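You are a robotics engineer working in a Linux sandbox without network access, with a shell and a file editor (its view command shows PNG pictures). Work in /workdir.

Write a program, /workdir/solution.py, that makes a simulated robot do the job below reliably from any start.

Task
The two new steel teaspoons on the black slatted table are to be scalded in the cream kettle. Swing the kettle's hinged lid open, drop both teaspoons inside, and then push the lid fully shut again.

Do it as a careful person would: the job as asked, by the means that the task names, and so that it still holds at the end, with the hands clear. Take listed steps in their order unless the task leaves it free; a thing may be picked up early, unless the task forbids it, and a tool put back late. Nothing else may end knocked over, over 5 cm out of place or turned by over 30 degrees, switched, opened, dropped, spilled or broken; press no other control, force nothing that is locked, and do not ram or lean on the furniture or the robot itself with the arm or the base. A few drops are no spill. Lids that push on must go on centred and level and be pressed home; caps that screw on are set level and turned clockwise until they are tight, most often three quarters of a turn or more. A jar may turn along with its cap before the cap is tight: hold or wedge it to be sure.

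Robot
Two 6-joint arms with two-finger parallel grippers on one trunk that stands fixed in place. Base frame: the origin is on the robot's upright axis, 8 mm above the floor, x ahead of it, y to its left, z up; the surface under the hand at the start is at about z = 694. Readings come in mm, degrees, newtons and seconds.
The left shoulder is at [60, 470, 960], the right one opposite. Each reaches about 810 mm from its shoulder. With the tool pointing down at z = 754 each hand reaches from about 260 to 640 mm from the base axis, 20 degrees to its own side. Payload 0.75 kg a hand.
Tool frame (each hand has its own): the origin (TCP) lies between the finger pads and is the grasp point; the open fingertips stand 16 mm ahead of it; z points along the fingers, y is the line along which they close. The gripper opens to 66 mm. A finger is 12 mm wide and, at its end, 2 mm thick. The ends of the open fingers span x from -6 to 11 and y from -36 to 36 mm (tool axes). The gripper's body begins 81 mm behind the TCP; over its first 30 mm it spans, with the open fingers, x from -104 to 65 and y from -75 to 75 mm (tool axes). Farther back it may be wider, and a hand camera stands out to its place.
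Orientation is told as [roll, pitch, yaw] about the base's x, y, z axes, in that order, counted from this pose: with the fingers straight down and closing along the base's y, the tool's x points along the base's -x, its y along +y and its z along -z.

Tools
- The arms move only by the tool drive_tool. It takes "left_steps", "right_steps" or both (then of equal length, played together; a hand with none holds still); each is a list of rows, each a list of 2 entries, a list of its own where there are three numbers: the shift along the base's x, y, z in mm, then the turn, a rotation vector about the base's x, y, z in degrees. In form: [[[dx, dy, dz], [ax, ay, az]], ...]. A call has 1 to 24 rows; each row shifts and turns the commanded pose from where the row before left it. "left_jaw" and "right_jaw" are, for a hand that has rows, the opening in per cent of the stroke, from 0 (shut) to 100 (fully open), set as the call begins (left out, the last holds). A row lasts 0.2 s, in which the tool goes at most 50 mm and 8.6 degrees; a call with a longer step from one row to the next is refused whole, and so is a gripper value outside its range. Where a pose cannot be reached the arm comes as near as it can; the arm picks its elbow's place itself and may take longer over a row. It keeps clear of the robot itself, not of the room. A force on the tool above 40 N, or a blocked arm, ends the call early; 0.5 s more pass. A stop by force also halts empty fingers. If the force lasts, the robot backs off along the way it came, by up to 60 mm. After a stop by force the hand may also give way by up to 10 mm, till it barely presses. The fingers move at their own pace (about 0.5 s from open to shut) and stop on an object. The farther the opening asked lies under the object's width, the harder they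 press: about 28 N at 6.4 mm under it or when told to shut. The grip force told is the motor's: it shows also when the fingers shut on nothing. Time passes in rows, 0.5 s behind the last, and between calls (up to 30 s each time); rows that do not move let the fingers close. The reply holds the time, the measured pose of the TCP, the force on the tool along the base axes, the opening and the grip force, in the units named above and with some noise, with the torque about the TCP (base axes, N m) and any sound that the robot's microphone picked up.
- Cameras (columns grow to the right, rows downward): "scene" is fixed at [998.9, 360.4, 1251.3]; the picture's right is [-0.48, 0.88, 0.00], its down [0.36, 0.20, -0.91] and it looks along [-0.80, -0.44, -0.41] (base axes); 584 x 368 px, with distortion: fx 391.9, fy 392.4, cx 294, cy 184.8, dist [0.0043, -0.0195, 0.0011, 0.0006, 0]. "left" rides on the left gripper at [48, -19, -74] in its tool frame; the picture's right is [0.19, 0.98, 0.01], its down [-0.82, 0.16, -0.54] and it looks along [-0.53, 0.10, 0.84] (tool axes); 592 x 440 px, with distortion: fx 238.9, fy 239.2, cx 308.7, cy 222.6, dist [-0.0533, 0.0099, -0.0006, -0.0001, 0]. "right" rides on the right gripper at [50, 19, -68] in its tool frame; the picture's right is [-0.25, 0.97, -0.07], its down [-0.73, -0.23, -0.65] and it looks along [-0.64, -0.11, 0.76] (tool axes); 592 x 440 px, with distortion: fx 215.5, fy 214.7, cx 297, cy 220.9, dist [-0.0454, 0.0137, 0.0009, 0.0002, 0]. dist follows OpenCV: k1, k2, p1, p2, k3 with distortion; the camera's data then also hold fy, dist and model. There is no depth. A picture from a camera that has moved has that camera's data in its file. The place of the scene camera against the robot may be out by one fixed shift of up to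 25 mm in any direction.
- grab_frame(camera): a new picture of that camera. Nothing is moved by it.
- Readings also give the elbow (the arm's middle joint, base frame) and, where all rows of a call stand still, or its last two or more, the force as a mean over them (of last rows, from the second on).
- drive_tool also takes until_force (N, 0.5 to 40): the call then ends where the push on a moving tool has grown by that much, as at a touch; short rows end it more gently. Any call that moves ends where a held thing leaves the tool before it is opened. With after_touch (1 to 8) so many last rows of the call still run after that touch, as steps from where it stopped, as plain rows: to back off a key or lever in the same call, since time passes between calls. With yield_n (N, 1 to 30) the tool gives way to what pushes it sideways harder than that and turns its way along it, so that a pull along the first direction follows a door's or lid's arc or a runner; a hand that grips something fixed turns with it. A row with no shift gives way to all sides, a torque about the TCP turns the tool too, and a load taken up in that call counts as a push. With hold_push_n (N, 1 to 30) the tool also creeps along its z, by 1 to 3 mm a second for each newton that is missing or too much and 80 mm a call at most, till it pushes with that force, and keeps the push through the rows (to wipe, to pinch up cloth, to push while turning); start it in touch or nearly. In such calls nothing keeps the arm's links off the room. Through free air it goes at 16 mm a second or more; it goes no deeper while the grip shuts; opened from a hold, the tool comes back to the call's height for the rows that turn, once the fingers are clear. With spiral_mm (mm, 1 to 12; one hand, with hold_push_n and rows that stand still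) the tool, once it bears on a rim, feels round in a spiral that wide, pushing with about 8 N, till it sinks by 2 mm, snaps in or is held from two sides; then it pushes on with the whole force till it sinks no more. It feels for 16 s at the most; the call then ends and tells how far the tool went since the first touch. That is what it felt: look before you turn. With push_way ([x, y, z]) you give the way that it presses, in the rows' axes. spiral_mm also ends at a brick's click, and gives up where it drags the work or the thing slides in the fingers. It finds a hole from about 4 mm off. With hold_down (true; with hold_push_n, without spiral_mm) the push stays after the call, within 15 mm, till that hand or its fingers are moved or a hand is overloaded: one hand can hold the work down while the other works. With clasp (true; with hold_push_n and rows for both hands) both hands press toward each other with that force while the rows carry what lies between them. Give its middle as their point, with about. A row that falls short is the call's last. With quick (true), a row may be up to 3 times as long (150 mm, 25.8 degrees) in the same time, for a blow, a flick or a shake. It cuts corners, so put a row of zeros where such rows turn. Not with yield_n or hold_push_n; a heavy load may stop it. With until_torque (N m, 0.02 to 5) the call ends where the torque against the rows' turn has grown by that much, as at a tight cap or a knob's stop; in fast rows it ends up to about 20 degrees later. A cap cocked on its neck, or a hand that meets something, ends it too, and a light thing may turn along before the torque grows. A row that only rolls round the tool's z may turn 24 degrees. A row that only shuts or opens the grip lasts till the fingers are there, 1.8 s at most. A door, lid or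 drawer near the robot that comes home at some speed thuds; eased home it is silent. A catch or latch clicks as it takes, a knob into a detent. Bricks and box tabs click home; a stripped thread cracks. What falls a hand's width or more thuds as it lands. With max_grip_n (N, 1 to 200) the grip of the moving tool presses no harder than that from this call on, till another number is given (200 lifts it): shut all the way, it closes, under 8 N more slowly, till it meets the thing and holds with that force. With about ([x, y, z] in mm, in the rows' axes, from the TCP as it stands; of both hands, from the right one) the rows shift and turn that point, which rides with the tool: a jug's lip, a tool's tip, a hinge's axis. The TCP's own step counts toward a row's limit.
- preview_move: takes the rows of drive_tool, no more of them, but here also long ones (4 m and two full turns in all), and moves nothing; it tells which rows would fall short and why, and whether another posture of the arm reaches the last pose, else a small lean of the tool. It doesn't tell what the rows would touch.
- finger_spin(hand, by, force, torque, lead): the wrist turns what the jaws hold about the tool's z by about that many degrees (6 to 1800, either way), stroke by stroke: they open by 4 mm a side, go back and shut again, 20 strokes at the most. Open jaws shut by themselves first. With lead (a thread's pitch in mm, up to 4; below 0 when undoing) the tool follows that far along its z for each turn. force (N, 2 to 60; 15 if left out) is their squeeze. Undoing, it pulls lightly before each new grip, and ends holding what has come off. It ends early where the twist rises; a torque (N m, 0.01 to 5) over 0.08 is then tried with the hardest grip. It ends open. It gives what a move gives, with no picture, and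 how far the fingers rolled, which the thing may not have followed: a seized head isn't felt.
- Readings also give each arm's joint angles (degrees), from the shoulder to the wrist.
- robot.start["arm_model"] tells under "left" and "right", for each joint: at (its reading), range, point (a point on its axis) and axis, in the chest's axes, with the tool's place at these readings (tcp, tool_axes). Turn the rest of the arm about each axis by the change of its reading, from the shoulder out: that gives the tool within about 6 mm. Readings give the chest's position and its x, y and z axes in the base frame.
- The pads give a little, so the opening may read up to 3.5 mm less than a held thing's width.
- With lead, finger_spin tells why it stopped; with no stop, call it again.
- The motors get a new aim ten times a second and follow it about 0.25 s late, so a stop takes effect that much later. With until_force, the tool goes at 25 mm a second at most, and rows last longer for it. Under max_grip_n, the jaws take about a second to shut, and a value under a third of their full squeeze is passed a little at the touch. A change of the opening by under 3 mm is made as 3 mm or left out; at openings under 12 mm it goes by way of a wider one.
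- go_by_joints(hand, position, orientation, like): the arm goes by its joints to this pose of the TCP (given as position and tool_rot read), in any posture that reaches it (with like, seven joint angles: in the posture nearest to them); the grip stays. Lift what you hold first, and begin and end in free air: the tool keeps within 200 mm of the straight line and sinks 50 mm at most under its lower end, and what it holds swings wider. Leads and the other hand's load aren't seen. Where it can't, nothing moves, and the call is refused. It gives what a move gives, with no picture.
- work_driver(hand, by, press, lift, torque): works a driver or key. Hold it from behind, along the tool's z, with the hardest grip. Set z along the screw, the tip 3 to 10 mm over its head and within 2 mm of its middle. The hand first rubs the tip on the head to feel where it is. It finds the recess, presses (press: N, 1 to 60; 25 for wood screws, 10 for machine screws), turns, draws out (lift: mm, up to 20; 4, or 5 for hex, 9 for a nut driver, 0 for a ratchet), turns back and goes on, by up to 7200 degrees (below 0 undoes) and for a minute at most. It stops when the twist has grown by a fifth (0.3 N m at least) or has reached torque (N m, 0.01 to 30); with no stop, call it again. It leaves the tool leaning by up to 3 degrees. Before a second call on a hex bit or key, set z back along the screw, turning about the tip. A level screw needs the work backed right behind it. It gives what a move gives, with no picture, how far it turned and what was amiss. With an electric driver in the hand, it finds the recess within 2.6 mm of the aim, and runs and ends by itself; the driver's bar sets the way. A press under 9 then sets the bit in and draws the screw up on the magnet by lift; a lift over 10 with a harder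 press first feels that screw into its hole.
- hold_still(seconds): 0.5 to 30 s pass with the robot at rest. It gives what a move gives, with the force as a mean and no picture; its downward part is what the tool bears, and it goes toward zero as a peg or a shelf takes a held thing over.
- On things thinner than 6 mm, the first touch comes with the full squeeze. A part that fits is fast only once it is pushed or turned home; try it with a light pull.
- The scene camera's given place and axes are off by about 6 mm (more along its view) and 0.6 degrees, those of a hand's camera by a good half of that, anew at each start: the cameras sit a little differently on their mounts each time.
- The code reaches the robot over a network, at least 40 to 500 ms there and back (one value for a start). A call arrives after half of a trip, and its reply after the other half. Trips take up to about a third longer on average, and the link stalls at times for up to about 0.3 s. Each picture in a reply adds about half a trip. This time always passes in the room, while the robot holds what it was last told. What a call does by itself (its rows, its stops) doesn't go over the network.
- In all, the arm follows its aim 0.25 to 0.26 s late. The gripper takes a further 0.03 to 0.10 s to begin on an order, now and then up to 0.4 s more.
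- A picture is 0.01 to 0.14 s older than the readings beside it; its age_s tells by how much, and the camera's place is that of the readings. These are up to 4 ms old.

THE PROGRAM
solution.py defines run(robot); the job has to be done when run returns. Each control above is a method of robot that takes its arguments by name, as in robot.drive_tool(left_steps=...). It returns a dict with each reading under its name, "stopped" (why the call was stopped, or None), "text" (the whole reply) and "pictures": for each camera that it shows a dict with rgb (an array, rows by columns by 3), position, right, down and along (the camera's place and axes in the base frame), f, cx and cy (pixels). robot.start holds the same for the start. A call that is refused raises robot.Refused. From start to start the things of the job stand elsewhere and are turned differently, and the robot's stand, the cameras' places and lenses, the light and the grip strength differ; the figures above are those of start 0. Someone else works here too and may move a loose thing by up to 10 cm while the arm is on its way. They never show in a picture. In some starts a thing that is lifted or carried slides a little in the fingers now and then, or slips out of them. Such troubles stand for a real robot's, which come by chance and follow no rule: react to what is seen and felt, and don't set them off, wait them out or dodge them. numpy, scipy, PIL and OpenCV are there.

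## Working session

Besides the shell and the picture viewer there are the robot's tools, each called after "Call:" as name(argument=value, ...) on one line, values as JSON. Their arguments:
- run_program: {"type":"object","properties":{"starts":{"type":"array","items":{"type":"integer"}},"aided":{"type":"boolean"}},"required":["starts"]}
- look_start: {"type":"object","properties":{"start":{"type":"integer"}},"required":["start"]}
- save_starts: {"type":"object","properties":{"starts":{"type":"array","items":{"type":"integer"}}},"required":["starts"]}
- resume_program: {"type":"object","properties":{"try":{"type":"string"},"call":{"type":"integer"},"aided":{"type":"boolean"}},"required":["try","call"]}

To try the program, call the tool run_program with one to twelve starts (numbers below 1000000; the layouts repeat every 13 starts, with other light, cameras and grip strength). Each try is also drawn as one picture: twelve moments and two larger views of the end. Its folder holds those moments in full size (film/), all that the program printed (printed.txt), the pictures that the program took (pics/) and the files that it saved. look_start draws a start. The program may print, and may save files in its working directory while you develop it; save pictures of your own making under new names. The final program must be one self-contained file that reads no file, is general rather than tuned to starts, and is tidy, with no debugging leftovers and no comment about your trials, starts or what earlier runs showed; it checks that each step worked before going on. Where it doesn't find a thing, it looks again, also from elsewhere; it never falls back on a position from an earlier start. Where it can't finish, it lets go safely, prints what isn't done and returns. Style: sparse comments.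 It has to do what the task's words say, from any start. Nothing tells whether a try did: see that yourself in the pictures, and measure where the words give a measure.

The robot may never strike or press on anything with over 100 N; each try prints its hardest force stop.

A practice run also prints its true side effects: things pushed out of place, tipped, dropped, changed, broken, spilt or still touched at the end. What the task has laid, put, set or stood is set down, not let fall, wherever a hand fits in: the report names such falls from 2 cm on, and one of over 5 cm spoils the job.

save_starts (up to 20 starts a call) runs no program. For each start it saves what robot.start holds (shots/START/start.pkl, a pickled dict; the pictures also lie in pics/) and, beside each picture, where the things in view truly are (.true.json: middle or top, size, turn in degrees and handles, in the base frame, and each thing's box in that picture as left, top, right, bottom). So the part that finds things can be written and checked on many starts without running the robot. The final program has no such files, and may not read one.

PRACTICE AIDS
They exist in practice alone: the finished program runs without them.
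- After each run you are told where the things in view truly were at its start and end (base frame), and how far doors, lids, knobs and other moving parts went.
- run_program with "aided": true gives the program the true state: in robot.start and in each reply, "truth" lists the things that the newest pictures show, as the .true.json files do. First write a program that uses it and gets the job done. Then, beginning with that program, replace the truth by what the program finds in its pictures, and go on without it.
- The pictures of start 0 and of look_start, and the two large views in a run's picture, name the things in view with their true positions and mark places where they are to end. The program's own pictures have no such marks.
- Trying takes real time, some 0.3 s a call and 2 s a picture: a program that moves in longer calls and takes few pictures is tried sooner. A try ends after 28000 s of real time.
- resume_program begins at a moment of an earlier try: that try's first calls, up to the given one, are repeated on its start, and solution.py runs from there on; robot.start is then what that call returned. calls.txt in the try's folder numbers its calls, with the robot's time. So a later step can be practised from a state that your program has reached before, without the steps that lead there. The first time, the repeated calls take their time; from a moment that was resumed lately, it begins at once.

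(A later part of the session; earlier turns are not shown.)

```bash
cd /workdir && wc -l src/*.py && cat src/g_rig.py
```

```text
  105 src/a_geom.py
  215 src/b_view.py
  150 src/c_kettle.py
  125 src/d_spoon.py
  234 src/e_arm.py
  232 src/f_plan.py
  241 src/g_rig.py
  317 src/h_job.py
 1619 total


# Looking

TABLE_GUESS = 700.0
# Where to search: the middle and the reach, along and across the slats.
KETTLE_MIDDLE, KETTLE_REACH = (470, -60), (200, 360)
SPOON_MIDDLE, SPOON_REACH = (430, 20), (230, 460)
FARTHEST_SPOON = 630.0
KETTLE_SEEN, KETTLE_GLIMPSED = 0.09, 0.035
SPOON_SEEN, SPOON_GLIMPSED = 0.7, 0.5
EVERY_WAY = np.arange(-180, 180, 6)
EITHER_LID = LID_DOWN, LID_UP
SIGHTING_POSTURES = np.array([[0, 26, 55, -45, 100, -50], [-45, -4, 82, 0, 90, 0], [-72, 10, 78, 45, 95, 50]])


class Rig:
    """The arms, the cameras and what they have shown."""

    def __init__(self, robot):
        self.robot, self.reply = robot, robot.start
        self.arms = [Arm(self, "left", TABLE_GUESS), Arm(self, "right", TABLE_GUESS)]
        self.scene = self.table = self.kettle = self.last_seen = self.home = self.likely = None
        self.handled, self.sounds = False, ""
        self.spoons, self.clutter = [], np.zeros((0, 3))

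    def other(self, arm):
        return self.arms[arm is self.arms[0]]

    def from_things(self, points, arm):
        room = from_balls(points, *self.other(arm).bulk())
        return room if self.kettle is None else np.minimum(room, self.kettle.distance(points))

    def obstacles(self):
        return np.vstack([self.clutter, *(placed(np.vstack(spoon_outline()), place)[0] for place in self.spoons[:2])])

    def listen(self, reply):
        self.sounds += str(reply.get("heard") or "")
        return reply

    def grab(self, camera):
        return View(self.listen(self.robot.grab_frame(camera=camera))["pictures"][camera])

    def park(self, *arms):
        for arm in arms:
            p = np.array([330, 540 * arm.side, 420])
            if length(arm.p - p) > 40:
                arm.travel(p, pointing(75 * arm.side, 20))

    def find_table(self):
        """Take the slats' direction from the camera that shows them best, then level the scene camera on them."""
        views = [self.grab(camera) for camera in ("left", "right", "scene")]
        merit, axes, _ = best_first(view.fit_slats(span(80, 0.5), 9, view.p[2] - TABLE_GUESS, 50) for view in views)[0]
        if not merit:
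            raise Trouble("the slatted table is not seen")
        self.park(*self.arms)
        self.table, self.scene = Table(bearing(axes[:, 0])), self.grab("scene")
        self.scene.p[2] -= TABLE_GUESS
        merit, axes, height = self.scene.fit_slats(self.table.yaw + span(8, 0.5), 2.5, self.scene.p[2], 50)
        if merit and length(axes[:2, 2]) < np.radians(2.5):
            self.table = Table(bearing(axes[:, 0]))
            self.scene.R, self.scene.p[2] = self.table.R @ axes.T @ self.scene.R, height
        self.likely = 400 * self.table.R[:, 0]

    def find_eye(self, arm):
        """Place the hand's camera against its fingers, and keep a margin round what they hide."""
        fits = []
        for lean in (20, 40, 0):
            if fits:
                arm.line(arm.p, pointing(75 * arm.side, lean))
            eye = self.grab(arm.name).in_tool(*arm.told)
            fits = best_first([*fits, eye.find_mount(arm.opening)])
            if fits[0][0] > 0.42:
                break
        arm.eye, eye.p = eye, fits[0][1]
        eye.hide_fingers(arm.opening)
        eye.clear = cv2.erode(eye.clear, np.ones((31, 31)))

    def calibrate(self):
        self.find_table()
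        fronts = []
        for arm in self.arms:
            self.find_eye(arm)
            for posture in SIGHTING_POSTURES:
                arm.travel(*arm.links(posture * [arm.side, 1, 1, arm.side, 1, arm.side])[2:])
                fronts.append(self.hand_view(arm).table_front(self.table.yaw))
            self.park(arm)
        if min(len(arm.sightings) for arm in self.arms) < 2:
            raise Trouble("a hand's camera does not see the slatted table")
        self.table.front = np.median(fronts)

    def scene_view(self):
        view = self.grab("scene")
        view.p, view.R = self.scene.p, self.scene.R
        for arm in self.arms if self.kettle else ():
            view.hide_balls(*arm.bulk(), self.kettle.p + 100 * UP)
        return view

    def hand_view(self, arm):
        """A picture referred to the table, which also tells how the arm truly stands."""
        view = self.grab(arm.name)
        view.p, view.R = arm.eye.p, arm.eye.R
        view.hide_fingers(arm.opening)
        view.p, view.R = arm.camera(arm.q, arm.mount_turn)
        doubt = 40 if len(arm.sightings) < 3 else 12
        merit, axes, height = view.fit_slats(self.table.yaw + span(15, 0.5), 9, view.p[2], doubt)
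        if merit and length(turn_of(self.table.R @ axes.T)) < 0.3 * doubt and abs(height - view.p[2]) < doubt:
            arm.learn(self.table.R @ axes.T @ view.R, height)
            view.p, view.R = arm.camera(arm.q, arm.mount_turn)
        view.hide_balls(*self.other(arm).bulk(), view.p + 500 * view.R[:, 2])
        return view

    def look_at(self, target, distance, worth, arms=None):
        def obstacle(points):
            if self.kettle is None:
                return points[..., 2] - 320
            return np.minimum(self.kettle.distance(points) - 30, points[..., 2] - 110)

        plans = [(*plan_look(arm, target, distance, worth, obstacle), arm) for arm in arms or self.arms]
        cost, p, R, arm = min(plans, key=lambda plan: plan[0])
        if not np.isfinite(cost):
            raise Trouble("there is no place to look from")
        self.park(self.other(arm))
        arm.travel(p, R)
        arm.open_to(STROKE)
        return self.hand_view(arm)

    def look_at_kettle(self, kettle, distance, rise, arms=None):
        """A hand's view of the kettle's top from that many degrees above, rather from the spout's side."""
        top = kettle.p + RIM * UP
        handle = np.linspace([70, 0, 180], [125, 0, 170], 5)
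        outline = kettle.p + np.vstack([top_outline(kettle.lid)[0][::6], handle]) @ kettle.R.T

        def worth(cameras, sees):
            toward = unit(cameras - top)
            too_steep = np.degrees(np.arcsin(toward[:, 2])) - rise
            return sees(outline).mean(1) - (too_steep / 45) ** 2 - 0.15 * toward @ kettle.R[:, 0]

        return self.look_at(top, distance, worth, arms)

    def locate_kettle(self):
        """Find the kettle and the state of its lid. Returns its x, y and height as the scene camera has them, or None.

        Only a hand's view from above tells spout and handle surely apart.
        """
        self.park(*self.arms)
        scene = self.scene_view()
        score, place, lid = find_kettle(scene, self.table.place(*KETTLE_MIDDLE), KETTLE_REACH, EVERY_WAY, EITHER_LID)
        guesses = [Kettle(*place[:3], lid)] + [Kettle(*self.table.place(450, across)) for across in (-200, -20, 160)]
        self.kettle = guesses[0] if score > KETTLE_SEEN else self.kettle
        for guess in guesses:
            view = self.look_at_kettle(guess, 280, 55)
            near = [find_kettle(view, guess.p, [130, 130], EVERY_WAY, [lids]) for lids in EITHER_LID]
            far = [find_kettle(scene, place, [44, 44], place[2:3], [[lid]]) for _, place, lid in near]
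            states = [Kettle(*place[:3], lid) for _, place, lid in near]
            scores = np.array([[fit[0] for fit in fits] for fits in (near, far)])
            if scores[0].max() > KETTLE_SEEN:
                break
        else:
            raise Trouble("the kettle is not found")
        totals = scores.sum(0)
        if np.ptp(totals) < 0.035:
            self.kettle = states[1]
            view = self.look_at_kettle(self.kettle, 280, 30)
            totals += [fit_near(view, state, [state.lid])[0] for state in states]
        self.kettle, (score, place, _) = states[totals.argmax()], far[totals.argmax()]
        return place[[0, 1, 3]] if score > KETTLE_GLIMPSED else None

    def agree_on_kettle(self):
        """Bring the three cameras in line with each other."""
        in_scene = self.locate_kettle()
        if in_scene is None:
            raise Trouble("the scene camera does not show the kettle")
        self.scene.p = self.scene.p + self.kettle.p - in_scene
        self.home = self.last_seen = self.kettle
        for arm in self.arms:
            self.align(arm, self.look_at_kettle(self.kettle, 240, 55, [arm]))
        if self.check_kettle() > 18:
            raise Trouble("the kettle has moved")

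    def note_kettle(self, place):
        """Returns how far it stands from where it was last seen. If someone else moved it, its home moves along."""
        self.kettle = self.kettle.at(place)
        shift, self.last_seen = self.kettle.p - self.last_seen.p, self.kettle
        if length(shift) > 25 and not self.handled:
            self.home = self.home.at(self.home.p + shift)
        self.handled &= any(arm.way_out for arm in self.arms)
        return length(shift)

    def check_lid(self):
        """Whether the lid stands open."""
        in_scene = self.locate_kettle()
        if in_scene is None or length((in_scene - self.kettle.p)[:2]) > 30:
            raise Trouble("the kettle has moved")
        self.note_kettle(in_scene)
        return self.kettle.open

    def check_kettle(self):
        """How far the scene camera shows the kettle to have moved."""
        view = self.scene_view()
        score, place, _ = refit(view, self.kettle, [self.kettle.lid])
        if score < KETTLE_GLIMPSED or (self.kettle.open and score < refit(view, self.kettle, LID_DOWN)[0] - 0.005):
            raise Trouble("the kettle or its lid is not as it was")
        return self.note_kettle(place)

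    def align(self, arm, view):
        """Shift an arm's idea of where it is till its camera has the kettle in the right place."""
        score, place, lid = fit_near(view, self.kettle, EITHER_LID[self.kettle.open])
        weight = np.interp(score, [KETTLE_GLIMPSED, KETTLE_SEEN], [0, 1])
        arm.origin[:2] += weight * (place[:2] - self.kettle.p[:2])
        if weight > 0.5:
            self.kettle = Kettle(*self.kettle.p[:2], place[2], lid)

    def spoons_in(self, view, middle, reach):
        self.kettle.hide_in(view)
        return [(score, place) for score, place in find_spoons(view, middle, reach)
                if score > SPOON_GLIMPSED and place @ self.table.R[:, 0] < FARTHEST_SPOON]

    def survey(self, wanted, least=0.12):
        """Look over the table till that many teaspoons have shown clearly, and list the likely ones."""
        def worth(cameras, sees):
            return sees(cells) * clear_sight(cameras, cells, self.kettle) @ need / need.sum()

        self.park(*self.arms)
        area = self.table.place(*SPOON_MIDDLE), SPOON_REACH
        seen, self.clutter = [self.spoons_in(self.scene_view(), *area)], np.zeros((0, 3))
        cells = grid(np.arange(self.table.front, FARTHEST_SPOON, 30), span(450, 30), [0]) @ self.table.R.T
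        need = 1 / (1 + (length(cells - self.likely) / 300) ** 4)
        for score, place in seen[0]:
            need += 20 * (score - SPOON_GLIMPSED) * (length(cells[:, :2] - place[:2]) < 90)
        need *= length(cells - self.kettle.p) > 85
        for _ in range(6):
            target = cells[(np.exp(-(length(cells - cells[:, None]) / 170) ** 2) @ need).argmax()]
            view = self.look_at(target, 380, worth)
            seen.append(self.spoons_in(view, *area))
            need *= 1 - 0.8 * (view.sees(cells[None]) * clear_sight(view.p[None], cells, self.kettle))[0]
            self.clutter = np.vstack([self.clutter, pale_things(view, *area)])
            ranked = agreed(seen[::-1])
            if sum(weight > max(least, 0.33) for weight, _ in ranked) >= wanted:
                break
        self.spoons = [place for weight, place in ranked if weight > least]
```

```bash
cd /workdir && cat src/h_job.py
```

```text
# The job

EMPTY = 0.4


class Job(Rig):
    def __init__(self, robot):
        super().__init__(robot)
        self.inside = self.maybe_inside = 0

    @property
    def surely_left(self):
        return self.inside + self.maybe_inside < 2

    def attempt(self, step, tries):
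        for left in reversed(range(tries)):
            try:
                return step()
            except (Trouble, self.robot.Refused) as trouble:
                if not left:
                    raise
                print(f"Trying again: {trouble}")
                self.stand_back()

    def let_go(self, arm):
        """Ease off, open the fingers and leave by the way they came."""
        if arm.way_out is not None:
            (way, opening), arm.way_out = arm.way_out, None
            arm.relax()
            arm.open_to(opening)
            arm.line(arm.p + arm.R @ way)

    def stand_back(self):
        for arm in self.arms:
            if arm.hold is not None and arm.opening < EMPTY:
                # A spoon that slipped over the mouth may be inside; a search of the table settles it.
                self.maybe_inside += length((arm.p - self.kettle.p)[:2]) < 110
                arm.hold, arm.load, self.spoons, self.likely = None, (), [], arm.p * [1, 1, 0]
        for move in (self.let_go, self.put_spoon_back, self.park, self.park):
            for arm in sorted(self.arms, key=lambda arm: -arm.p[2]):
                try:
                    move(arm)
                except (Trouble, self.robot.Refused) as trouble:
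                    print(f"While standing back: {trouble}")

    def reach_for(self, arm, pose, opening, back):
        """Bring the fingers to pose(0) on the kettle by way of pose(back), looking as they near it."""
        p, R = pose(back)
        arm.travel(p, R)
        arm.open_to(opening)
        arm.way_out = (p - pose(0)[0]) @ R, opening
        for distance, within in ((back / 2, 3.0), (0, 1.5)):
            if self.check_kettle() > 18:
                raise Trouble("the kettle has moved")
            self.align(arm, self.hand_view(arm))
            self.handled |= not distance
            arm.settle(*pose(distance), within)

    def reach_knob(self, arm, hold):
        self.reach_for(arm, lambda back: knob_pose(self.kettle, hold, self.kettle.lid, back), KNOB_OPENING, 45)

    def pinch(self, arm, what):
        arm.grip(0)
        if not 17 < arm.opening < 30:
            raise Trouble(f"the fingers missed the {what}")

    def slide_kettle(self, goal):
        plan = plan_slide(self.arms, self.kettle, goal)
        if plan is None:
            raise Trouble("the kettle's handle is out of reach")
        arm, way = plan
        self.park(self.other(arm))
        self.reach_for(arm, lambda back: handle_pose(self.kettle, way, back), HANDLE_OPENING, HOLDING_BACK)
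        self.pinch(arm, "handle")
        poses = [handle_pose(self.kettle.toward(goal, share), way) for share in np.linspace(0.1, 1, 10)]
        self.kettle = self.kettle.toward(goal, 1)
        arm.drive([arm.joints(p + 3 * UP, R) for p, R in poses], 5)
        self.let_go(arm)
        self.check_lid()

    def unlatch(self, puller, holder):
        """Pull harder little by little, holding the kettle down the firmer, till the lid comes up."""
        height = puller.p[2]
        for _ in range(24):
            puller.strain(2)
            if puller.p[2] > height + 5:
                puller.strained = 0.0
                return
            if puller.push < -30:
                break
            if holder.push < min(4 - puller.push, 25):
                holder.strain(-3.0)
        raise Trouble("the lid's catch did not give")

    def swing(self, arm, hold, start, end):
        """A light pinch lets the knob turn in the fingers, and a slightly low arc keeps the kettle on the table."""
        arm.grip(0, 8)
        angles = np.linspace(start, end, int(abs(end - start) / 6) + 2)[1:]
        for stretch in np.array_split(angles, len(angles) // 5 + 1):
            poses = [knob_pose(self.kettle, hold, angle) for angle in stretch]
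            arm.drive([arm.joints(p - 3 * UP, R) for p, R in poses], 5)
            self.kettle = self.kettle.with_lid(stretch[-1])
            if arm.opening < 8:
                raise Trouble("the knob slipped out of the fingers")

    def open_lid(self):
        if self.check_lid():
            return
        for limit in (1.6, 2.2, 2.2):
            plan = plan_opening(self.arms, self.kettle, limit)
            goal = None if plan else handier_place(self.arms, self.kettle, self.table, self.obstacles())
            if goal is None:
                break
            self.slide_kettle(goal)
        plan = plan or plan_opening(self.arms, self.kettle)
        if plan is None:
            raise Trouble("the two arms cannot both reach the kettle")
        puller, hold, holder, way = plan
        self.park(puller)
        self.reach_for(holder, lambda back: spout_pose(self.kettle, way, back), 0, HOLDING_BACK)
        if not holder.press(16):
            raise Trouble("the kettle is not held down")
        self.reach_knob(puller, hold)
        self.pinch(puller, "knob")
        self.unlatch(puller, holder)
        holder.relax()
        self.swing(puller, hold, 5, LID_AJAR)
        self.let_go(holder)
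        self.park(holder)
        self.swing(puller, hold, LID_AJAR, LID_OPEN + 1)
        self.let_go(puller)
        if not self.check_lid():
            raise Trouble("the lid did not stay open")
        self.sounds = ""

    def choose_hold(self, place):
        options = []
        for arm in self.arms:
            for cost, hold in spoon_holds(arm, place, self.kettle.distance):
                options.append((-cost - min(plan_drop(arm, self.kettle, spoon_balls(hold))[0], RELAY_COST), arm, hold))
        if not options:
            raise Trouble("a teaspoon lies out of reach")
        return best_first(options)[0][1:]

    def view_spoon(self, arm, hold, place):
        """A view from just before the grip or, where the arm can't go there, from farther off."""
        def worth(cameras, sees):
            spoon = placed(SPOON_BALLS[:, :3], place)[0]
            return sees(spoon).mean(1) * clear_sight(cameras, spoon, self.kettle).mean(1)

        p, R = spoon_look_pose(place, hold)
        if not np.isfinite(pose_cost(arm, p[None], R[None], self.kettle.distance, STROKE)[0]):
            return self.look_at(place * [1, 1, 0], 240, worth, [arm])
        self.park(self.other(arm))
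        arm.open_to(STROKE)
        arm.travel(p, R)
        return self.hand_view(arm)

    def eye_spoon(self, place):
        """Look closely till the spoon is where the hand expects it. Returns the arm, its hold and the place."""
        for _ in range(4):
            arm, hold = self.choose_hold(place)
            view = self.view_spoon(arm, hold, place)
            found = [(score - length(seen[:2] - place[:2]) / 500, seen)
                     for score, seen in self.spoons_in(view, place, [170, 170])
                     if score > SPOON_SEEN or (same_spoon(seen, place) and self.surely_left)]
            if not found:
                return None
            expected, place = place, best_first(found)[0][1]
            if same_spoon(place, expected) and np.isfinite(spoon_cost(arm, place, hold[None], self.kettle.distance)[0]):
                return arm, hold, place
        return None

    def pick(self, arm, hold, place):
        """After meeting the table the next grip is a little higher, after finding nothing a little lower."""
        p, R = spoon_pose(place, hold)
        arm.open_to(SPOON_OPENING)
        arm.travel(p + 40 * UP, R)
        arm.way_out = 70 * R[2], SPOON_OPENING
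        try:
            arm.settle(p + (18 + arm.trim) * UP, R, 2.5)
            arm.settle(p + arm.trim * UP, R, 2.0, 8)
            arm.grip(0)
        except Trouble:
            arm.trim += 4
            raise
        if not EMPTY < arm.opening < 12:
            arm.trim += 3 if arm.opening > EMPTY else -1.5
            raise Trouble("the fingers missed the teaspoon")
        arm.way_out, arm.hold, arm.load, arm.picked_at = None, hold, spoon_balls(hold), place
        self.maybe_inside = min(self.maybe_inside, 1 - self.inside)
        arm.line(p + 80 * UP, R, 12)

    def check_grip(self, arm):
        if arm.opening < EMPTY:
            raise Trouble("the teaspoon slipped out of the fingers")

    def release(self, arm, opening, way_out):
        self.check_grip(arm)
        self.sounds = ""
        arm.grip(opening)
        arm.hold, arm.load, arm.way_out = None, (), (way_out @ arm.R, opening)

    def lay_down(self, arm, place):
        p, R = spoon_pose(place, arm.hold * [1, 0, 1, 1])
        arm.travel(p + 70 * UP, R)
        arm.settle(p + 15 * UP, R, 3)
        arm.settle(p + arm.trim * UP, R, 2, 6)
        self.release(arm, SPOON_OPENING, 70 * UP)
        self.spoons.insert(0, place)
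        self.let_go(arm)

    def put_spoon_back(self, arm):
        if arm.hold is not None:
            self.lay_down(arm, arm.picked_at)

    def deliver(self, arm):
        """Drop the held spoon in, or lay it ready for the other arm. It stays held if the kettle has moved."""
        self.check_grip(arm)
        cost, above, p, R = plan_drop(arm, self.kettle, arm.load)
        if cost > RELAY_COST and cost > plan_drop(self.other(arm), self.kettle, arm.load)[0]:
            place = plan_relay(arm, self.other(arm), arm.hold, self.kettle, self.table, self.obstacles())
            if place is not None:
                self.lay_down(arm, place)
                return
        if not np.isfinite(cost):
            raise Trouble("the kettle's mouth is out of reach")
        arm.travel(above, R, 28)
        if self.check_kettle() > 12:
            return
        arm.settle(above, R, 3)
        arm.settle(p, R, 3, 10)
        self.release(arm, DROP_OPENING, above - p)
        if "thud" not in self.sounds:
            arm.grip(DROP_OPENING + 12)
        self.inside += "thud" in self.sounds
        self.maybe_inside += "thud" not in self.sounds
        self.let_go(arm)

    def next_spoon(self):
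        """The arm, its hold and the place for a teaspoon that lies on the table, or None."""
        self.spoons = self.spoons[:2 - self.inside]
        for afresh in (False, True):
            if afresh:
                self.survey(2 - self.inside, 0.12 if self.surely_left else 0.45)
            while self.spoons:
                target = self.eye_spoon(self.spoons.pop(0))
                if target:
                    return target
        return None

    def load_spoons(self):
        for _ in range(20):
            carrier = next((arm for arm in self.arms if arm.hold is not None), None)
            if carrier:
                self.deliver(carrier)
                continue
            if self.inside == 2:
                return
            self.open_lid()
            target = self.next_spoon()
            if target:
                self.pick(*target)
            elif self.surely_left:
                raise Trouble("a teaspoon is not found")
            else:
                return
        raise Trouble("the teaspoons do not get into the kettle")

    def shut_lid(self):
        top = LID_OPEN if self.check_lid() else 0
        cost, arm, hold = plan_swing(self.arms, self.kettle, top)
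        if not np.isfinite(cost):
            raise Trouble("the lid is out of reach")
        self.park(self.other(arm))
        self.reach_knob(arm, hold)
        if self.kettle.open:
            self.pinch(arm, "knob")
            self.swing(arm, hold, self.kettle.lid, 4)
            arm.grip(KNOB_OPENING)
        arm.way_out = 50 * arm.R[2], KNOB_OPENING
        arm.line(*knob_pose(self.kettle, hold, 0), 6)
        arm.press(26, lambda: "click" in self.sounds)
        self.let_go(arm)
        if self.check_lid() or "click" not in self.sounds:
            raise Trouble("the lid has not clicked home")

    def put_kettle_back(self):
        for _ in range(3):
            if self.kettle.apart(self.home) < 25:
                return
            self.slide_kettle(self.home)
        raise Trouble("the kettle is not back in its place")

    def tidy_up(self):
        for arm in self.arms:
            self.put_spoon_back(arm)
        if self.home:
            self.check_lid()
            self.put_kettle_back()


def run(robot):
    job = Job(robot)
    work = [("check the cameras", job.calibrate, 2), ("find the kettle", job.agree_on_kettle, 4),
            ("find the teaspoons", lambda: job.survey(2), 2), ("open the lid", job.open_lid, 7),
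            ("drop both teaspoons in", job.load_spoons, 8), ("push the lid shut", job.shut_lid, 5)]
    for steps in (work, [("leave things in their places", job.tidy_up, 4)]):
        try:
            while steps:
                job.attempt(*steps[0][1:])
                print(f"Done: {steps.pop(0)[0]}.")
        except (Trouble, robot.Refused) as trouble:
            print(f"Giving up: {trouble}. Not done: {', '.join(step[0] for step in steps)}.")
        job.stand_back()
```

```bash
cd /workdir && cat src/a_geom.py src/b_view.py src/c_kettle.py
```

```text
"""Open the kettle's lid, drop both teaspoons inside and push the lid shut.

Lengths are mm, angles degrees. Things are placed by x and y of the base frame
and by their height above the table top.
"""
from itertools import product

import cv2
import numpy as np
from scipy.optimize import least_squares
from scipy.spatial import cKDTree
from scipy.spatial.transform import Rotation

UP = np.array([0.0, 0.0, 1.0])
STILL = [[0.0, 0.0, 0.0], [0.0, 0.0, 0.0]]


class Trouble(Exception):
    pass


# Geometry

def unit(v):
    v = np.asarray(v, float)
    return v / np.linalg.norm(v, axis=-1, keepdims=True)


def length(v):
    return np.linalg.norm(v, axis=-1)


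def turn(vector):
    return Rotation.from_rotvec(vector, degrees=True).as_matrix()


def about(axis, angle):
    """Turns about x, y or z by any array of angles."""
    cross = np.cross(np.eye(3), np.eye(3)["xyz".index(axis)])
    a = np.radians(angle)[..., None, None]
    return np.eye(3) + np.sin(a) * cross + (1 - np.cos(a)) * (cross @ cross)


def inverse(R):
    return np.swapaxes(R, -1, -2)


def turn_of(matrix):
    return Rotation.from_matrix(matrix).as_rotvec(degrees=True)


def heading(angle):
    a = np.radians(angle)
    return np.stack([np.cos(a), np.sin(a), 0 * a], -1)


def bearing(v):
    return np.degrees(np.arctan2(v[..., 1], v[..., 0]))


def wrap(angle):
    return (angle + 180) % 360 - 180


def pointing(yaw, lean=0.0, side=0.0):
    """Tool axes with the camera facing yaw and the fingers leaning that way from straight down."""
    return about("z", yaw) @ about("x", side) @ about("y", 180 - lean)


def from_segment(points, a, b):
    along = np.subtract(b, a)
    share = np.clip((points - a) @ along / (along @ along), 0, 1)
    return length(points - a - share[..., None] * along)


def grid(*axes):
    return np.stack(np.meshgrid(*axes, indexing="ij"), -1).reshape(-1, len(axes)).astype(float)


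def span(half, step):
    n = int(round(half / step))
    return np.arange(-n, n + 1) * float(step)


def segments(lines):
    return np.vstack([line[:-1] for line in lines]), np.vstack([line[1:] for line in lines])


def placed(points, places):
    """A thing's points for each row of x, y, yaw and, optionally, height."""
    places = np.atleast_2d(places)
    origins = np.column_stack([places[:, :2], places[:, 3:4].sum(1)])
    return origins[:, None] + np.atleast_2d(points) @ about("z", -places[:, 2])


def patch(middle, reach, step, height):
    """Rows and columns of points round a place, reaching that far along and across its yaw."""
    along, across = span(reach[0], step), span(reach[1], step)
    return placed(grid(along, across, [height]), middle[:3]).reshape(len(along), len(across), 3)


def best_first(scored):
    return sorted(scored, key=lambda item: -item[0])


def climb(score, x, step, halvings=4):
    """Maximise a score that takes a batch of parameter rows."""
    moves = grid(*[[0, -1, 1]] * len(x)) * step
    for _ in range(40):
        scores = score(x + moves)
        best = scores.argmax()
        x = x + moves[best]
        if best == 0:
            moves, halvings = moves / 2, halvings - 1
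            if not halvings:
                break
    return x, float(scores[best])


def weakest_first(evidence, stretches, fading):
    """A mean of each row in which its weakest stretches count most."""
    means = evidence.reshape(len(evidence), stretches, -1).mean(2)
    return np.average(np.sort(means), 1, fading ** np.arange(stretches))


def in_batches(score, rows):
    return np.concatenate([score(rows[i:i + 2000]) for i in range(0, len(rows), 2000)])


# Cameras

SLAT_PITCH, SLAT_GAP = 57.0, 7.0
# Outline of a finger as its hand's camera sees it: tool axes, y from the inner face.
FINGER = np.array([[13.3, 12.9, -9.6], [8.4, 1.2, 15.9], [8.4, 0.2, 15.9], [-1.4, 0.0, 15.3], [-19.9, 5.2, -34.6]])


def sample(image, uv):
    return cv2.remap(image, uv.astype(np.float32), None, cv2.INTER_LINEAR)


def blurred(image, sigma):
    return cv2.GaussianBlur(image, (0, 0), sigma)


def edge_field(image, clear):
    """Edge directions as doubled angles, with faint and strong edges weighted alike."""
    smooth = blurred(image, 0.8)
    gx, gy = cv2.Scharr(smooth, -1, 1, 0) / 32, cv2.Scharr(smooth, -1, 0, 1) / 32
    energy = gx * gx + gy * gy
    peak = cv2.dilate(energy, cv2.getStructuringElement(cv2.MORPH_ELLIPSE, (5, 5)))
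    weight = clear / (peak + 4 * np.median(energy[clear > 0]) + 2e-5)
    return np.dstack([gx * gx - gy * gy, 2 * gx * gy]) * weight[..., None]


class View:
    def __init__(self, picture):
        self.rgb = np.asarray(picture["rgb"], np.float32)
        self.log = np.log(self.rgb.mean(2) + 15)
        self.p = np.array(picture["position"], float)
        axes = np.column_stack([picture["right"], picture["down"], picture["along"]])
        self.R = Rotation.from_matrix(axes).as_matrix()
        self.K = np.array([[picture["f"], 0, picture["cx"]],
                           [0, picture.get("fy", picture["f"]), picture["cy"]], [0, 0, 1.0]])
        self.dist = np.array(picture.get("dist", np.zeros(5)), float)
        self.clear = np.zeros(self.log.shape, np.float32)
        self.clear[2:-2, 2:-2] = 1
        self.fields = {}
        rows, cols = self.log.shape
        corners = self.rays([[0, 0], [cols, 0], [0, rows], [cols, rows]]) @ self.R
        self.widest = np.max(1 / corners[:, 2] ** 2 - 1)

    def project(self, points):
        q = (points - self.p) @ self.R
        depth = np.maximum(q[..., 2], 1.0)
        x, y = q[..., 0] / depth, q[..., 1] / depth
        k1, k2, p1, p2, k3 = self.dist
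        r2 = x * x + y * y
        inside = np.minimum(r2, min(self.widest, 4.5))
        gain = 1 + inside * (k1 + inside * (k2 + inside * k3))
        fade = inside / (r2 + 1e-12)
        u = x * gain + fade * (2 * p1 * x * y + p2 * (r2 + 2 * x * x))
        v = y * gain + fade * (2 * p2 * x * y + p1 * (r2 + 2 * y * y))
        return np.stack([self.K[0, 0] * u + self.K[0, 2], self.K[1, 1] * v + self.K[1, 2]], -1)

    def rays(self, uv):
        uv = np.asarray(uv, float).reshape(-1, 1, 2)
        flat = cv2.undistortPointsIter(uv, self.K, self.dist, None, None, (3, 30, 1e-6)).reshape(-1, 2)
        return unit(np.column_stack([flat, np.ones(len(flat))]) @ self.R.T)

    def edges(self, blur):
        if blur not in self.fields:
            self.fields[blur] = blurred(np.dstack([edge_field(self.log, self.clear), self.clear]), blur)
        return self.fields[blur]

    def blur_for(self, size, point):
        """The blur in pixels that spans size mm at that point."""
        return float(np.clip(np.round(2 * size * self.K[0, 0] / max((point - self.p) @ self.R[:, 2], 50)) / 2, 1, 6))

    def support(self, starts, ends, blur, chance=0.0):
        """How much better than chance each short line in space lies along an edge; 0 where it is hidden."""
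        a, b = self.project(starts), self.project(ends)
        du, dv = np.moveaxis(b - a, -1, 0)
        field = sample(self.edges(blur), (a + b) / 2)
        along = (field[..., 0] * (dv * dv - du * du) - 2 * field[..., 1] * du * dv) / (du * du + dv * dv + 1e-9)
        return along - chance * field[..., 2]

    def in_tool(self, p, R):
        self.p, self.R = (self.p - p) @ R, R.T @ self.R
        return self

    def find_mount(self, opening):
        """How well the fingers' outline fits, and the place in tool axes from which it looks so."""
        lines = [np.linspace(FINGER[i], FINGER[i + 1], 23)[1:-1] + [0, opening / 2, 0] for i in (0, 2, 3)]
        starts, ends = segments(lines + [line * [1, -1, 1] for line in lines])

        def score(shifts, blur=0.6):
            return weakest_first(self.support(starts + shifts[:, None], ends + shifts[:, None], blur), 6, 0.7)

        layers = [grid(span(12, 1.5), span(12, 1.5), [depth]) @ self.R.T for depth in span(17.5, 2.5)]
        merit, shift = best_first(climb(score, layer[score(layer, 2.5).argmax()], 0.5)[::-1] for layer in layers)[0]
        return merit, self.p - shift

    def hide_fingers(self, opening):
        rows, cols = self.log.shape
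        outline = np.vstack([[24, 45, -34], FINGER + [1, -1, 1], [-28, 6, -58]]) + [0, opening / 2, 0]
        for side in (1, -1):
            uv = self.project(outline * [1, side, 1])
            far = cols / 2 + side * cols
            uv = np.vstack([uv, [uv[-1, 0], 2 * rows], [far, 2 * rows], [far, uv[0, 1]]])
            cv2.fillPoly(self.clear, [np.round(uv).astype(np.int32)], 0)
        self.fields.clear()

    def hide_balls(self, middles, radii, nearer_than):
        depths = (middles - self.p) @ self.R[:, 2]
        for uv, radius, depth in zip(self.project(middles), radii, depths):
            if radius < depth < (nearer_than - self.p) @ self.R[:, 2]:
                cv2.circle(self.clear, (int(uv[0]), int(uv[1])), int(self.K[0, 0] * radius / depth) + 2, 0, -1)
        self.fields.clear()

    def sees(self, points):
        """Whether points are in the picture and not behind the fingers."""
        return sample(self.clear, self.project(points)) > 0.99

    def slat_edges(self, yaws, tilt):
        """End rays and pixel lengths of the straight edges along the slats, and their common direction."""
        image = np.clip((self.log - np.log(15)) * 105, 0, 255).astype(np.uint8)
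        found = cv2.createLineSegmentDetector(cv2.LSD_REFINE_STD, 0.8, 0.6, 1.5).detect(image)[0]
        if found is None:
            return None
        found = found.reshape(-1, 2, 2)
        a, b = self.rays(found[:, 0]), self.rays(found[:, 1])
        size = length(found[:, 0] - found[:, 1])
        keep = (size > 9) & (np.maximum(a[:, 2], b[:, 2]) < -0.12) & (sample(self.clear, found.mean(1)[None])[0] > 0.5)
        a, b, size = a[keep], b[keep], size[keep]

        def misfit(directions):
            normals = unit(np.cross(a + b, directions[:, None]))
            return (normals * a).sum(2) / length(a - b) * size

        def votes(angles):
            off = misfit(heading(angles[:, 0]) + np.radians(angles[:, 1:]) * UP) / (0.3 + 0.006 * size)
            return (np.minimum(size, 80) * np.exp(-off ** 2)).sum(1)

        angles = grid(yaws, span(tilt, 0.5))
        (yaw, rise), _ = climb(votes, angles[in_batches(votes, angles).argmax()], 0.25, 3)
        along = unit(heading(yaw) + np.radians(rise) * UP)
        keep = np.abs(misfit(along[None])[0]) < 0.6 + 0.004 * size
        return (a[keep], b[keep], size[keep], along) if keep.sum() >= 12 else None

    def fit_slats(self, yaws, tilt, height, doubt):
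        """How many pixels of edge keep the slats' even spacing, the table's axes and the camera's height."""
        found = self.slat_edges(yaws, tilt)
        if found is None:
            return 0, None, None
        a, b, size, along = found
        across = unit(np.cross(UP, along))
        axes = np.column_stack([along, across, np.cross(along, across)])
        fan = np.arctan2((a + b) @ axes[:, 1], -(a + b) @ axes[:, 2])
        weight = size * (np.abs(fan) < 1.2)
        tries = grid(span(tilt, 0.25), height + span(doubt, 0.5))
        offsets = tries[:, 1:] * np.tan(fan - np.radians(tries[:, :1]))
        rhythm = (weight * np.exp(2j * np.pi * offsets / SLAT_PITCH)).sum(1) / (weight.sum() + 1e-9)
        best = (np.abs(rhythm) - 0.02 * ((tries[:, 1] - height) / doubt) ** 2 - 0.0003 * tries[:, 0] ** 2).argmax()
        if abs(rhythm[best]) < 0.5:
            return 0, None, None
        axes = axes @ turn([tries[best, 0], 0, 0])
        rays, weight = np.vstack([a, b]) @ axes, np.sqrt(np.tile(np.minimum(weight, 80), 2) / 20)

        def residuals(v):
            r = rays @ turn(v[:3])
            off = (v[3] * r[:, 1] / -r[:, 2] - v[4] + SLAT_PITCH / 2) % SLAT_PITCH - SLAT_PITCH / 2
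            pixel = v[3] * np.hypot(r[:, 1], r[:, 2]) / r[:, 2] ** 2 / self.K[0, 0]
            error = (np.abs(off) - np.hypot(SLAT_GAP / 2, v[5] * pixel)) / np.hypot(0.6 * pixel, 0.4)
            return np.r_[weight * np.sign(error) * np.sqrt(np.log1p(error ** 2)), 3 * (v[5] - 1)]

        phase = np.angle(rhythm[best]) / (2 * np.pi) * SLAT_PITCH
        guess = [0, 0, 0, tries[best, 1], phase, 1]
        v = least_squares(residuals, guess, x_scale=[0.2, 0.2, 0.2, 1, 1, 0.3], max_nfev=40).x
        return abs(rhythm[best]) * size.sum(), axes @ turn(v[:3]), v[3]

    def table_front(self, yaw):
        """How far from the robot's axis the slats begin."""
        points = patch([*(300 * heading(yaw)[:2]), yaw], [200, 700], 2, 0)
        phases = np.exp(2j * np.pi * points[0] @ heading(yaw + 90) / SLAT_PITCH)
        rhythm = np.abs(self.support(points, points + heading(yaw), 1.0) @ phases)
        return points[np.argmax(rhythm > rhythm.max() / 2), 0] @ heading(yaw)


class Table:
    """Its slats run along yaw and begin at the front edge."""

    def __init__(self, yaw):
        self.yaw, self.R, self.front = yaw, about("z", yaw), None

    def place(self, along, across):
        """The place that far from the robot's axis, with the slats' yaw."""
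        return self.R @ [along, across, self.yaw]

    def from_edge(self, points):
        return points @ self.R[:, 0] - self.front


# The kettle, in its own axes: x from its middle toward the handle

HINGE = np.array([60.4, 0.0, 199.0])
KNOB = np.array([-14.1, 0.0, 222.0])
RIM = 197.0
CHANCE = 0.12
LID_AJAR, LID_OPEN = 18.0, 82.0
# The angles at which the lid can rest.
LID_DOWN, LID_UP = (0.0,), (LID_OPEN, 79.0, 76.0)


class Kettle:
    def __init__(self, x, y, yaw, lid=0.0):
        self.p, self.yaw, self.lid = np.array([x, y, 0.0]), yaw, lid
        self.R, self.open = about("z", yaw), bool(lid > 60)

    def apart(self, other):
        """How far it stands from another place, a turn counting as at its wall."""
        return max(length(self.p - other.p), 1.4 * abs(wrap(self.yaw - other.yaw)))

    def at(self, place):
        return Kettle(*place[:2], self.yaw, self.lid)

    def with_lid(self, angle):
        return Kettle(*self.p[:2], self.yaw, angle)

    def toward(self, other, share):
        x, y, _ = self.p + share * (other.p - self.p)
        return Kettle(x, y, self.yaw + share * wrap(other.yaw - self.yaw), self.lid)

    def lid_axes(self, angle):
        return self.R @ about("y", angle)

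    def on_lid(self, point, angle):
        return self.p + self.R @ HINGE + self.lid_axes(angle) @ (point - HINGE)

    def from_body(self, points):
        q = (points - self.p) @ self.R
        radius, z = length(q[..., :2]), q[..., 2]
        wall = from_segment(np.stack([radius, z], -1), [78, 0], [55, RIM - 3]) - 4
        switch = heading(-62.0)
        return np.minimum.reduce([
            np.where((radius < 70) & (z < 80), -1, wall),
            from_segment(q, [-60, 0, 180], [-70, 0, 184]) - 15,
            from_segment(q, [66, 0, 178], [112, 0, 174]) - 13,
            from_segment(q, [118, 0, 170], [125, 0, 45]) - 14,
            from_segment(q, 80 * switch + 22 * UP, 108 * switch + 22 * UP) - 18])

    def from_lid(self, points, angle):
        q = ((points - self.p) @ self.R - HINGE) @ about("y", angle) + HINGE
        beside = np.maximum(np.maximum(length(q[..., :2]) - 53, -40 - q[..., 0]), 0)
        return np.minimum(np.hypot(beside, q[..., 2] - 203) - 7, length(q - KNOB) - 11)

    def distance(self, points):
        return np.minimum(self.from_body(points), self.from_lid(points, self.lid))

    def hide_in(self, view):
        circle = heading(np.arange(0, 360, 15))
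        parts = [np.vstack([84 * circle, 64 * circle + 203 * UP, [-88, 0, RIM]]) @ self.R.T + self.p,
                 np.array([self.on_lid(point, self.lid) for point in [*(62 * circle + 200 * UP), KNOB]])]
        for part in parts:
            uv = view.project(part[(part - view.p) @ view.R[:, 2] > 20])
            if len(uv) > 2:
                cv2.fillConvexPoly(view.clear, cv2.convexHull(uv.astype(np.int32)), 0)
        view.fields.clear()


def top_outline(lid):
    """The spout, the hinge and the lid with its knob at that angle, and the mouth where the lid is off it."""
    def ring(radius, angles, middle):
        return heading(angles) * np.reshape(radius, (-1, 1)) + middle

    a = np.linspace(-38, 38, 25)
    outer, inner = np.exp(-(a / 14.6) ** 2), np.exp(-(a / 16.7) ** 2)
    fixed = [ring(57.3 + 26.4 * outer, 180 + a, np.outer(199 - 5.4 * outer, UP)),
             ring(56.9 + 19.7 * inner, 180 + a, RIM * UP),
             np.linspace([58.1, -13, 198], [58.1, 13, 198], 6)]
    if lid > 20:
        fixed.append(ring(57.3, np.linspace(-138, 138, 50), RIM * UP))
    moving = [ring(58.4, np.linspace(-138, 138, 50), [-1.4, 0, 199.8]),
              ring(10.3, np.linspace(0, 360, 25), KNOB + 2 * UP),
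              np.linspace([-44.3, -33, 200.4], [-44.3, 33, 200.4], 14)]
    return segments(fixed + [(line - HINGE) @ about("y", -lid) + HINGE for line in moving])


def body_support(view, places, blur):
    to_camera = view.p[:2] - places[:, :2]
    slope = (58.5 - 78.8) / 180
    half = np.degrees(np.arccos(np.clip((78.8 + slope * view.p[2]) / length(to_camera).mean(), -1, 0.99)))
    arc = heading(np.linspace(-half, half, 18))
    foot, top = 78.8 * arc + 17.3 * UP, 58.5 * arc + RIM * UP
    facing = np.column_stack([places[:, :2], bearing(to_camera), places[:, 3]])
    lines = segments([foot, top, np.linspace(foot[0], top[0], 15), np.linspace(foot[-1], top[-1], 15)])
    return view.support(*(placed(points, facing) for points in lines), blur, CHANCE) * min(1, half / 70) ** 2


def handle_support(view, places, blur):
    lines = segments([np.linspace([66, 0, 178.7], [102, 0, 178.7], 8), np.linspace([120.6, 0, 150], [124.5, 0, 75], 9)])
    starts, ends = (placed(points, places) for points in lines)
    sight = view.p - starts
    beside = 9.6 * unit(np.cross(ends - starts, sight))
    to_axis = places[:, None, :2] - starts[..., :2]
    share = np.clip((to_axis * sight[..., :2]).sum(-1) / length(sight[..., :2]) ** 2, 0, 1)[..., None]
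    hidden = (length(share * sight[..., :2] - to_axis) < 65) & ((starts + 0.5 * share * sight)[..., 2] < RIM)
    return np.hstack([~hidden * view.support(starts + side, ends + side, blur, CHANCE) for side in (beside, -beside)])


def kettle_score(view, places, lid, blur):
    top = view.support(*(placed(points, places) for points in top_outline(lid)), blur, CHANCE)
    return np.hstack([top, body_support(view, places, blur), handle_support(view, places, blur)]).sum(1) / 230


def find_kettle(view, middle, reach, yaws, lid_states, trust=0.0):
    """The best fit of the kettle's outline: its score, its x, y, yaw and height, and the lid's angle."""
    def surprise(rows):
        return ((rows - [*middle[:2], np.mean(yaws), 0]) / [80, 80, 50, 70]) ** 2 @ [trust, trust, trust, 1 + 4 * trust]

    def refined(place, lid, blur, step):
        place, score = climb(lambda rows: kettle_score(view, rows, lid, blur) - surprise(rows), place, step, 3)
        return score, place, lid

    wide = view.blur_for(3.0, [*middle[:2], RIM])
    spots = patch(middle, reach, 4, 0).reshape(-1, 3) @ np.eye(3, 4)
    rim = segments([57.5 * heading(np.linspace(0, 360, 61)) + 199 * UP])
    roundness = in_batches(lambda rows: body_support(view, rows, wide).sum(1)
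                           + view.support(*(placed(points, rows) for points in rim), wide).sum(1), spots)
    tries = (spots[np.argsort(-roundness)[:80], None] + grid([0], [0], yaws, [0])).reshape(-1, 4)
    fits = []
    for lids in lid_states:
        places = tries[np.argsort(-in_batches(lambda rows: kettle_score(view, rows, lids[0], wide), tries))]
        for _ in range(5):
            fits += [refined(refined(places[0], lid, wide, 2.0)[1], lid, 0.6, 1.0) for lid in lids]
            away = places - places[0]
            places = places[np.maximum(length(away[:, :2]), np.abs(wrap(away[:, 2]))) > 12]
            if not len(places):
                break
    return best_first(fits)[0]


def fit_near(view, kettle, lids):
    return find_kettle(view, kettle.p, [16, 16], kettle.yaw + span(8, 4), [lids], 1.0)


def refit(view, kettle, lids):
    """The fit near its last place, unless there is a clearly better one farther off."""
    near = fit_near(view, kettle, lids)
    far = find_kettle(view, kettle.p, [128, 128], kettle.yaw + span(12, 6), [lids])
    return far if far[0] > max(near[0] + 0.03, KETTLE_SEEN) else near
```

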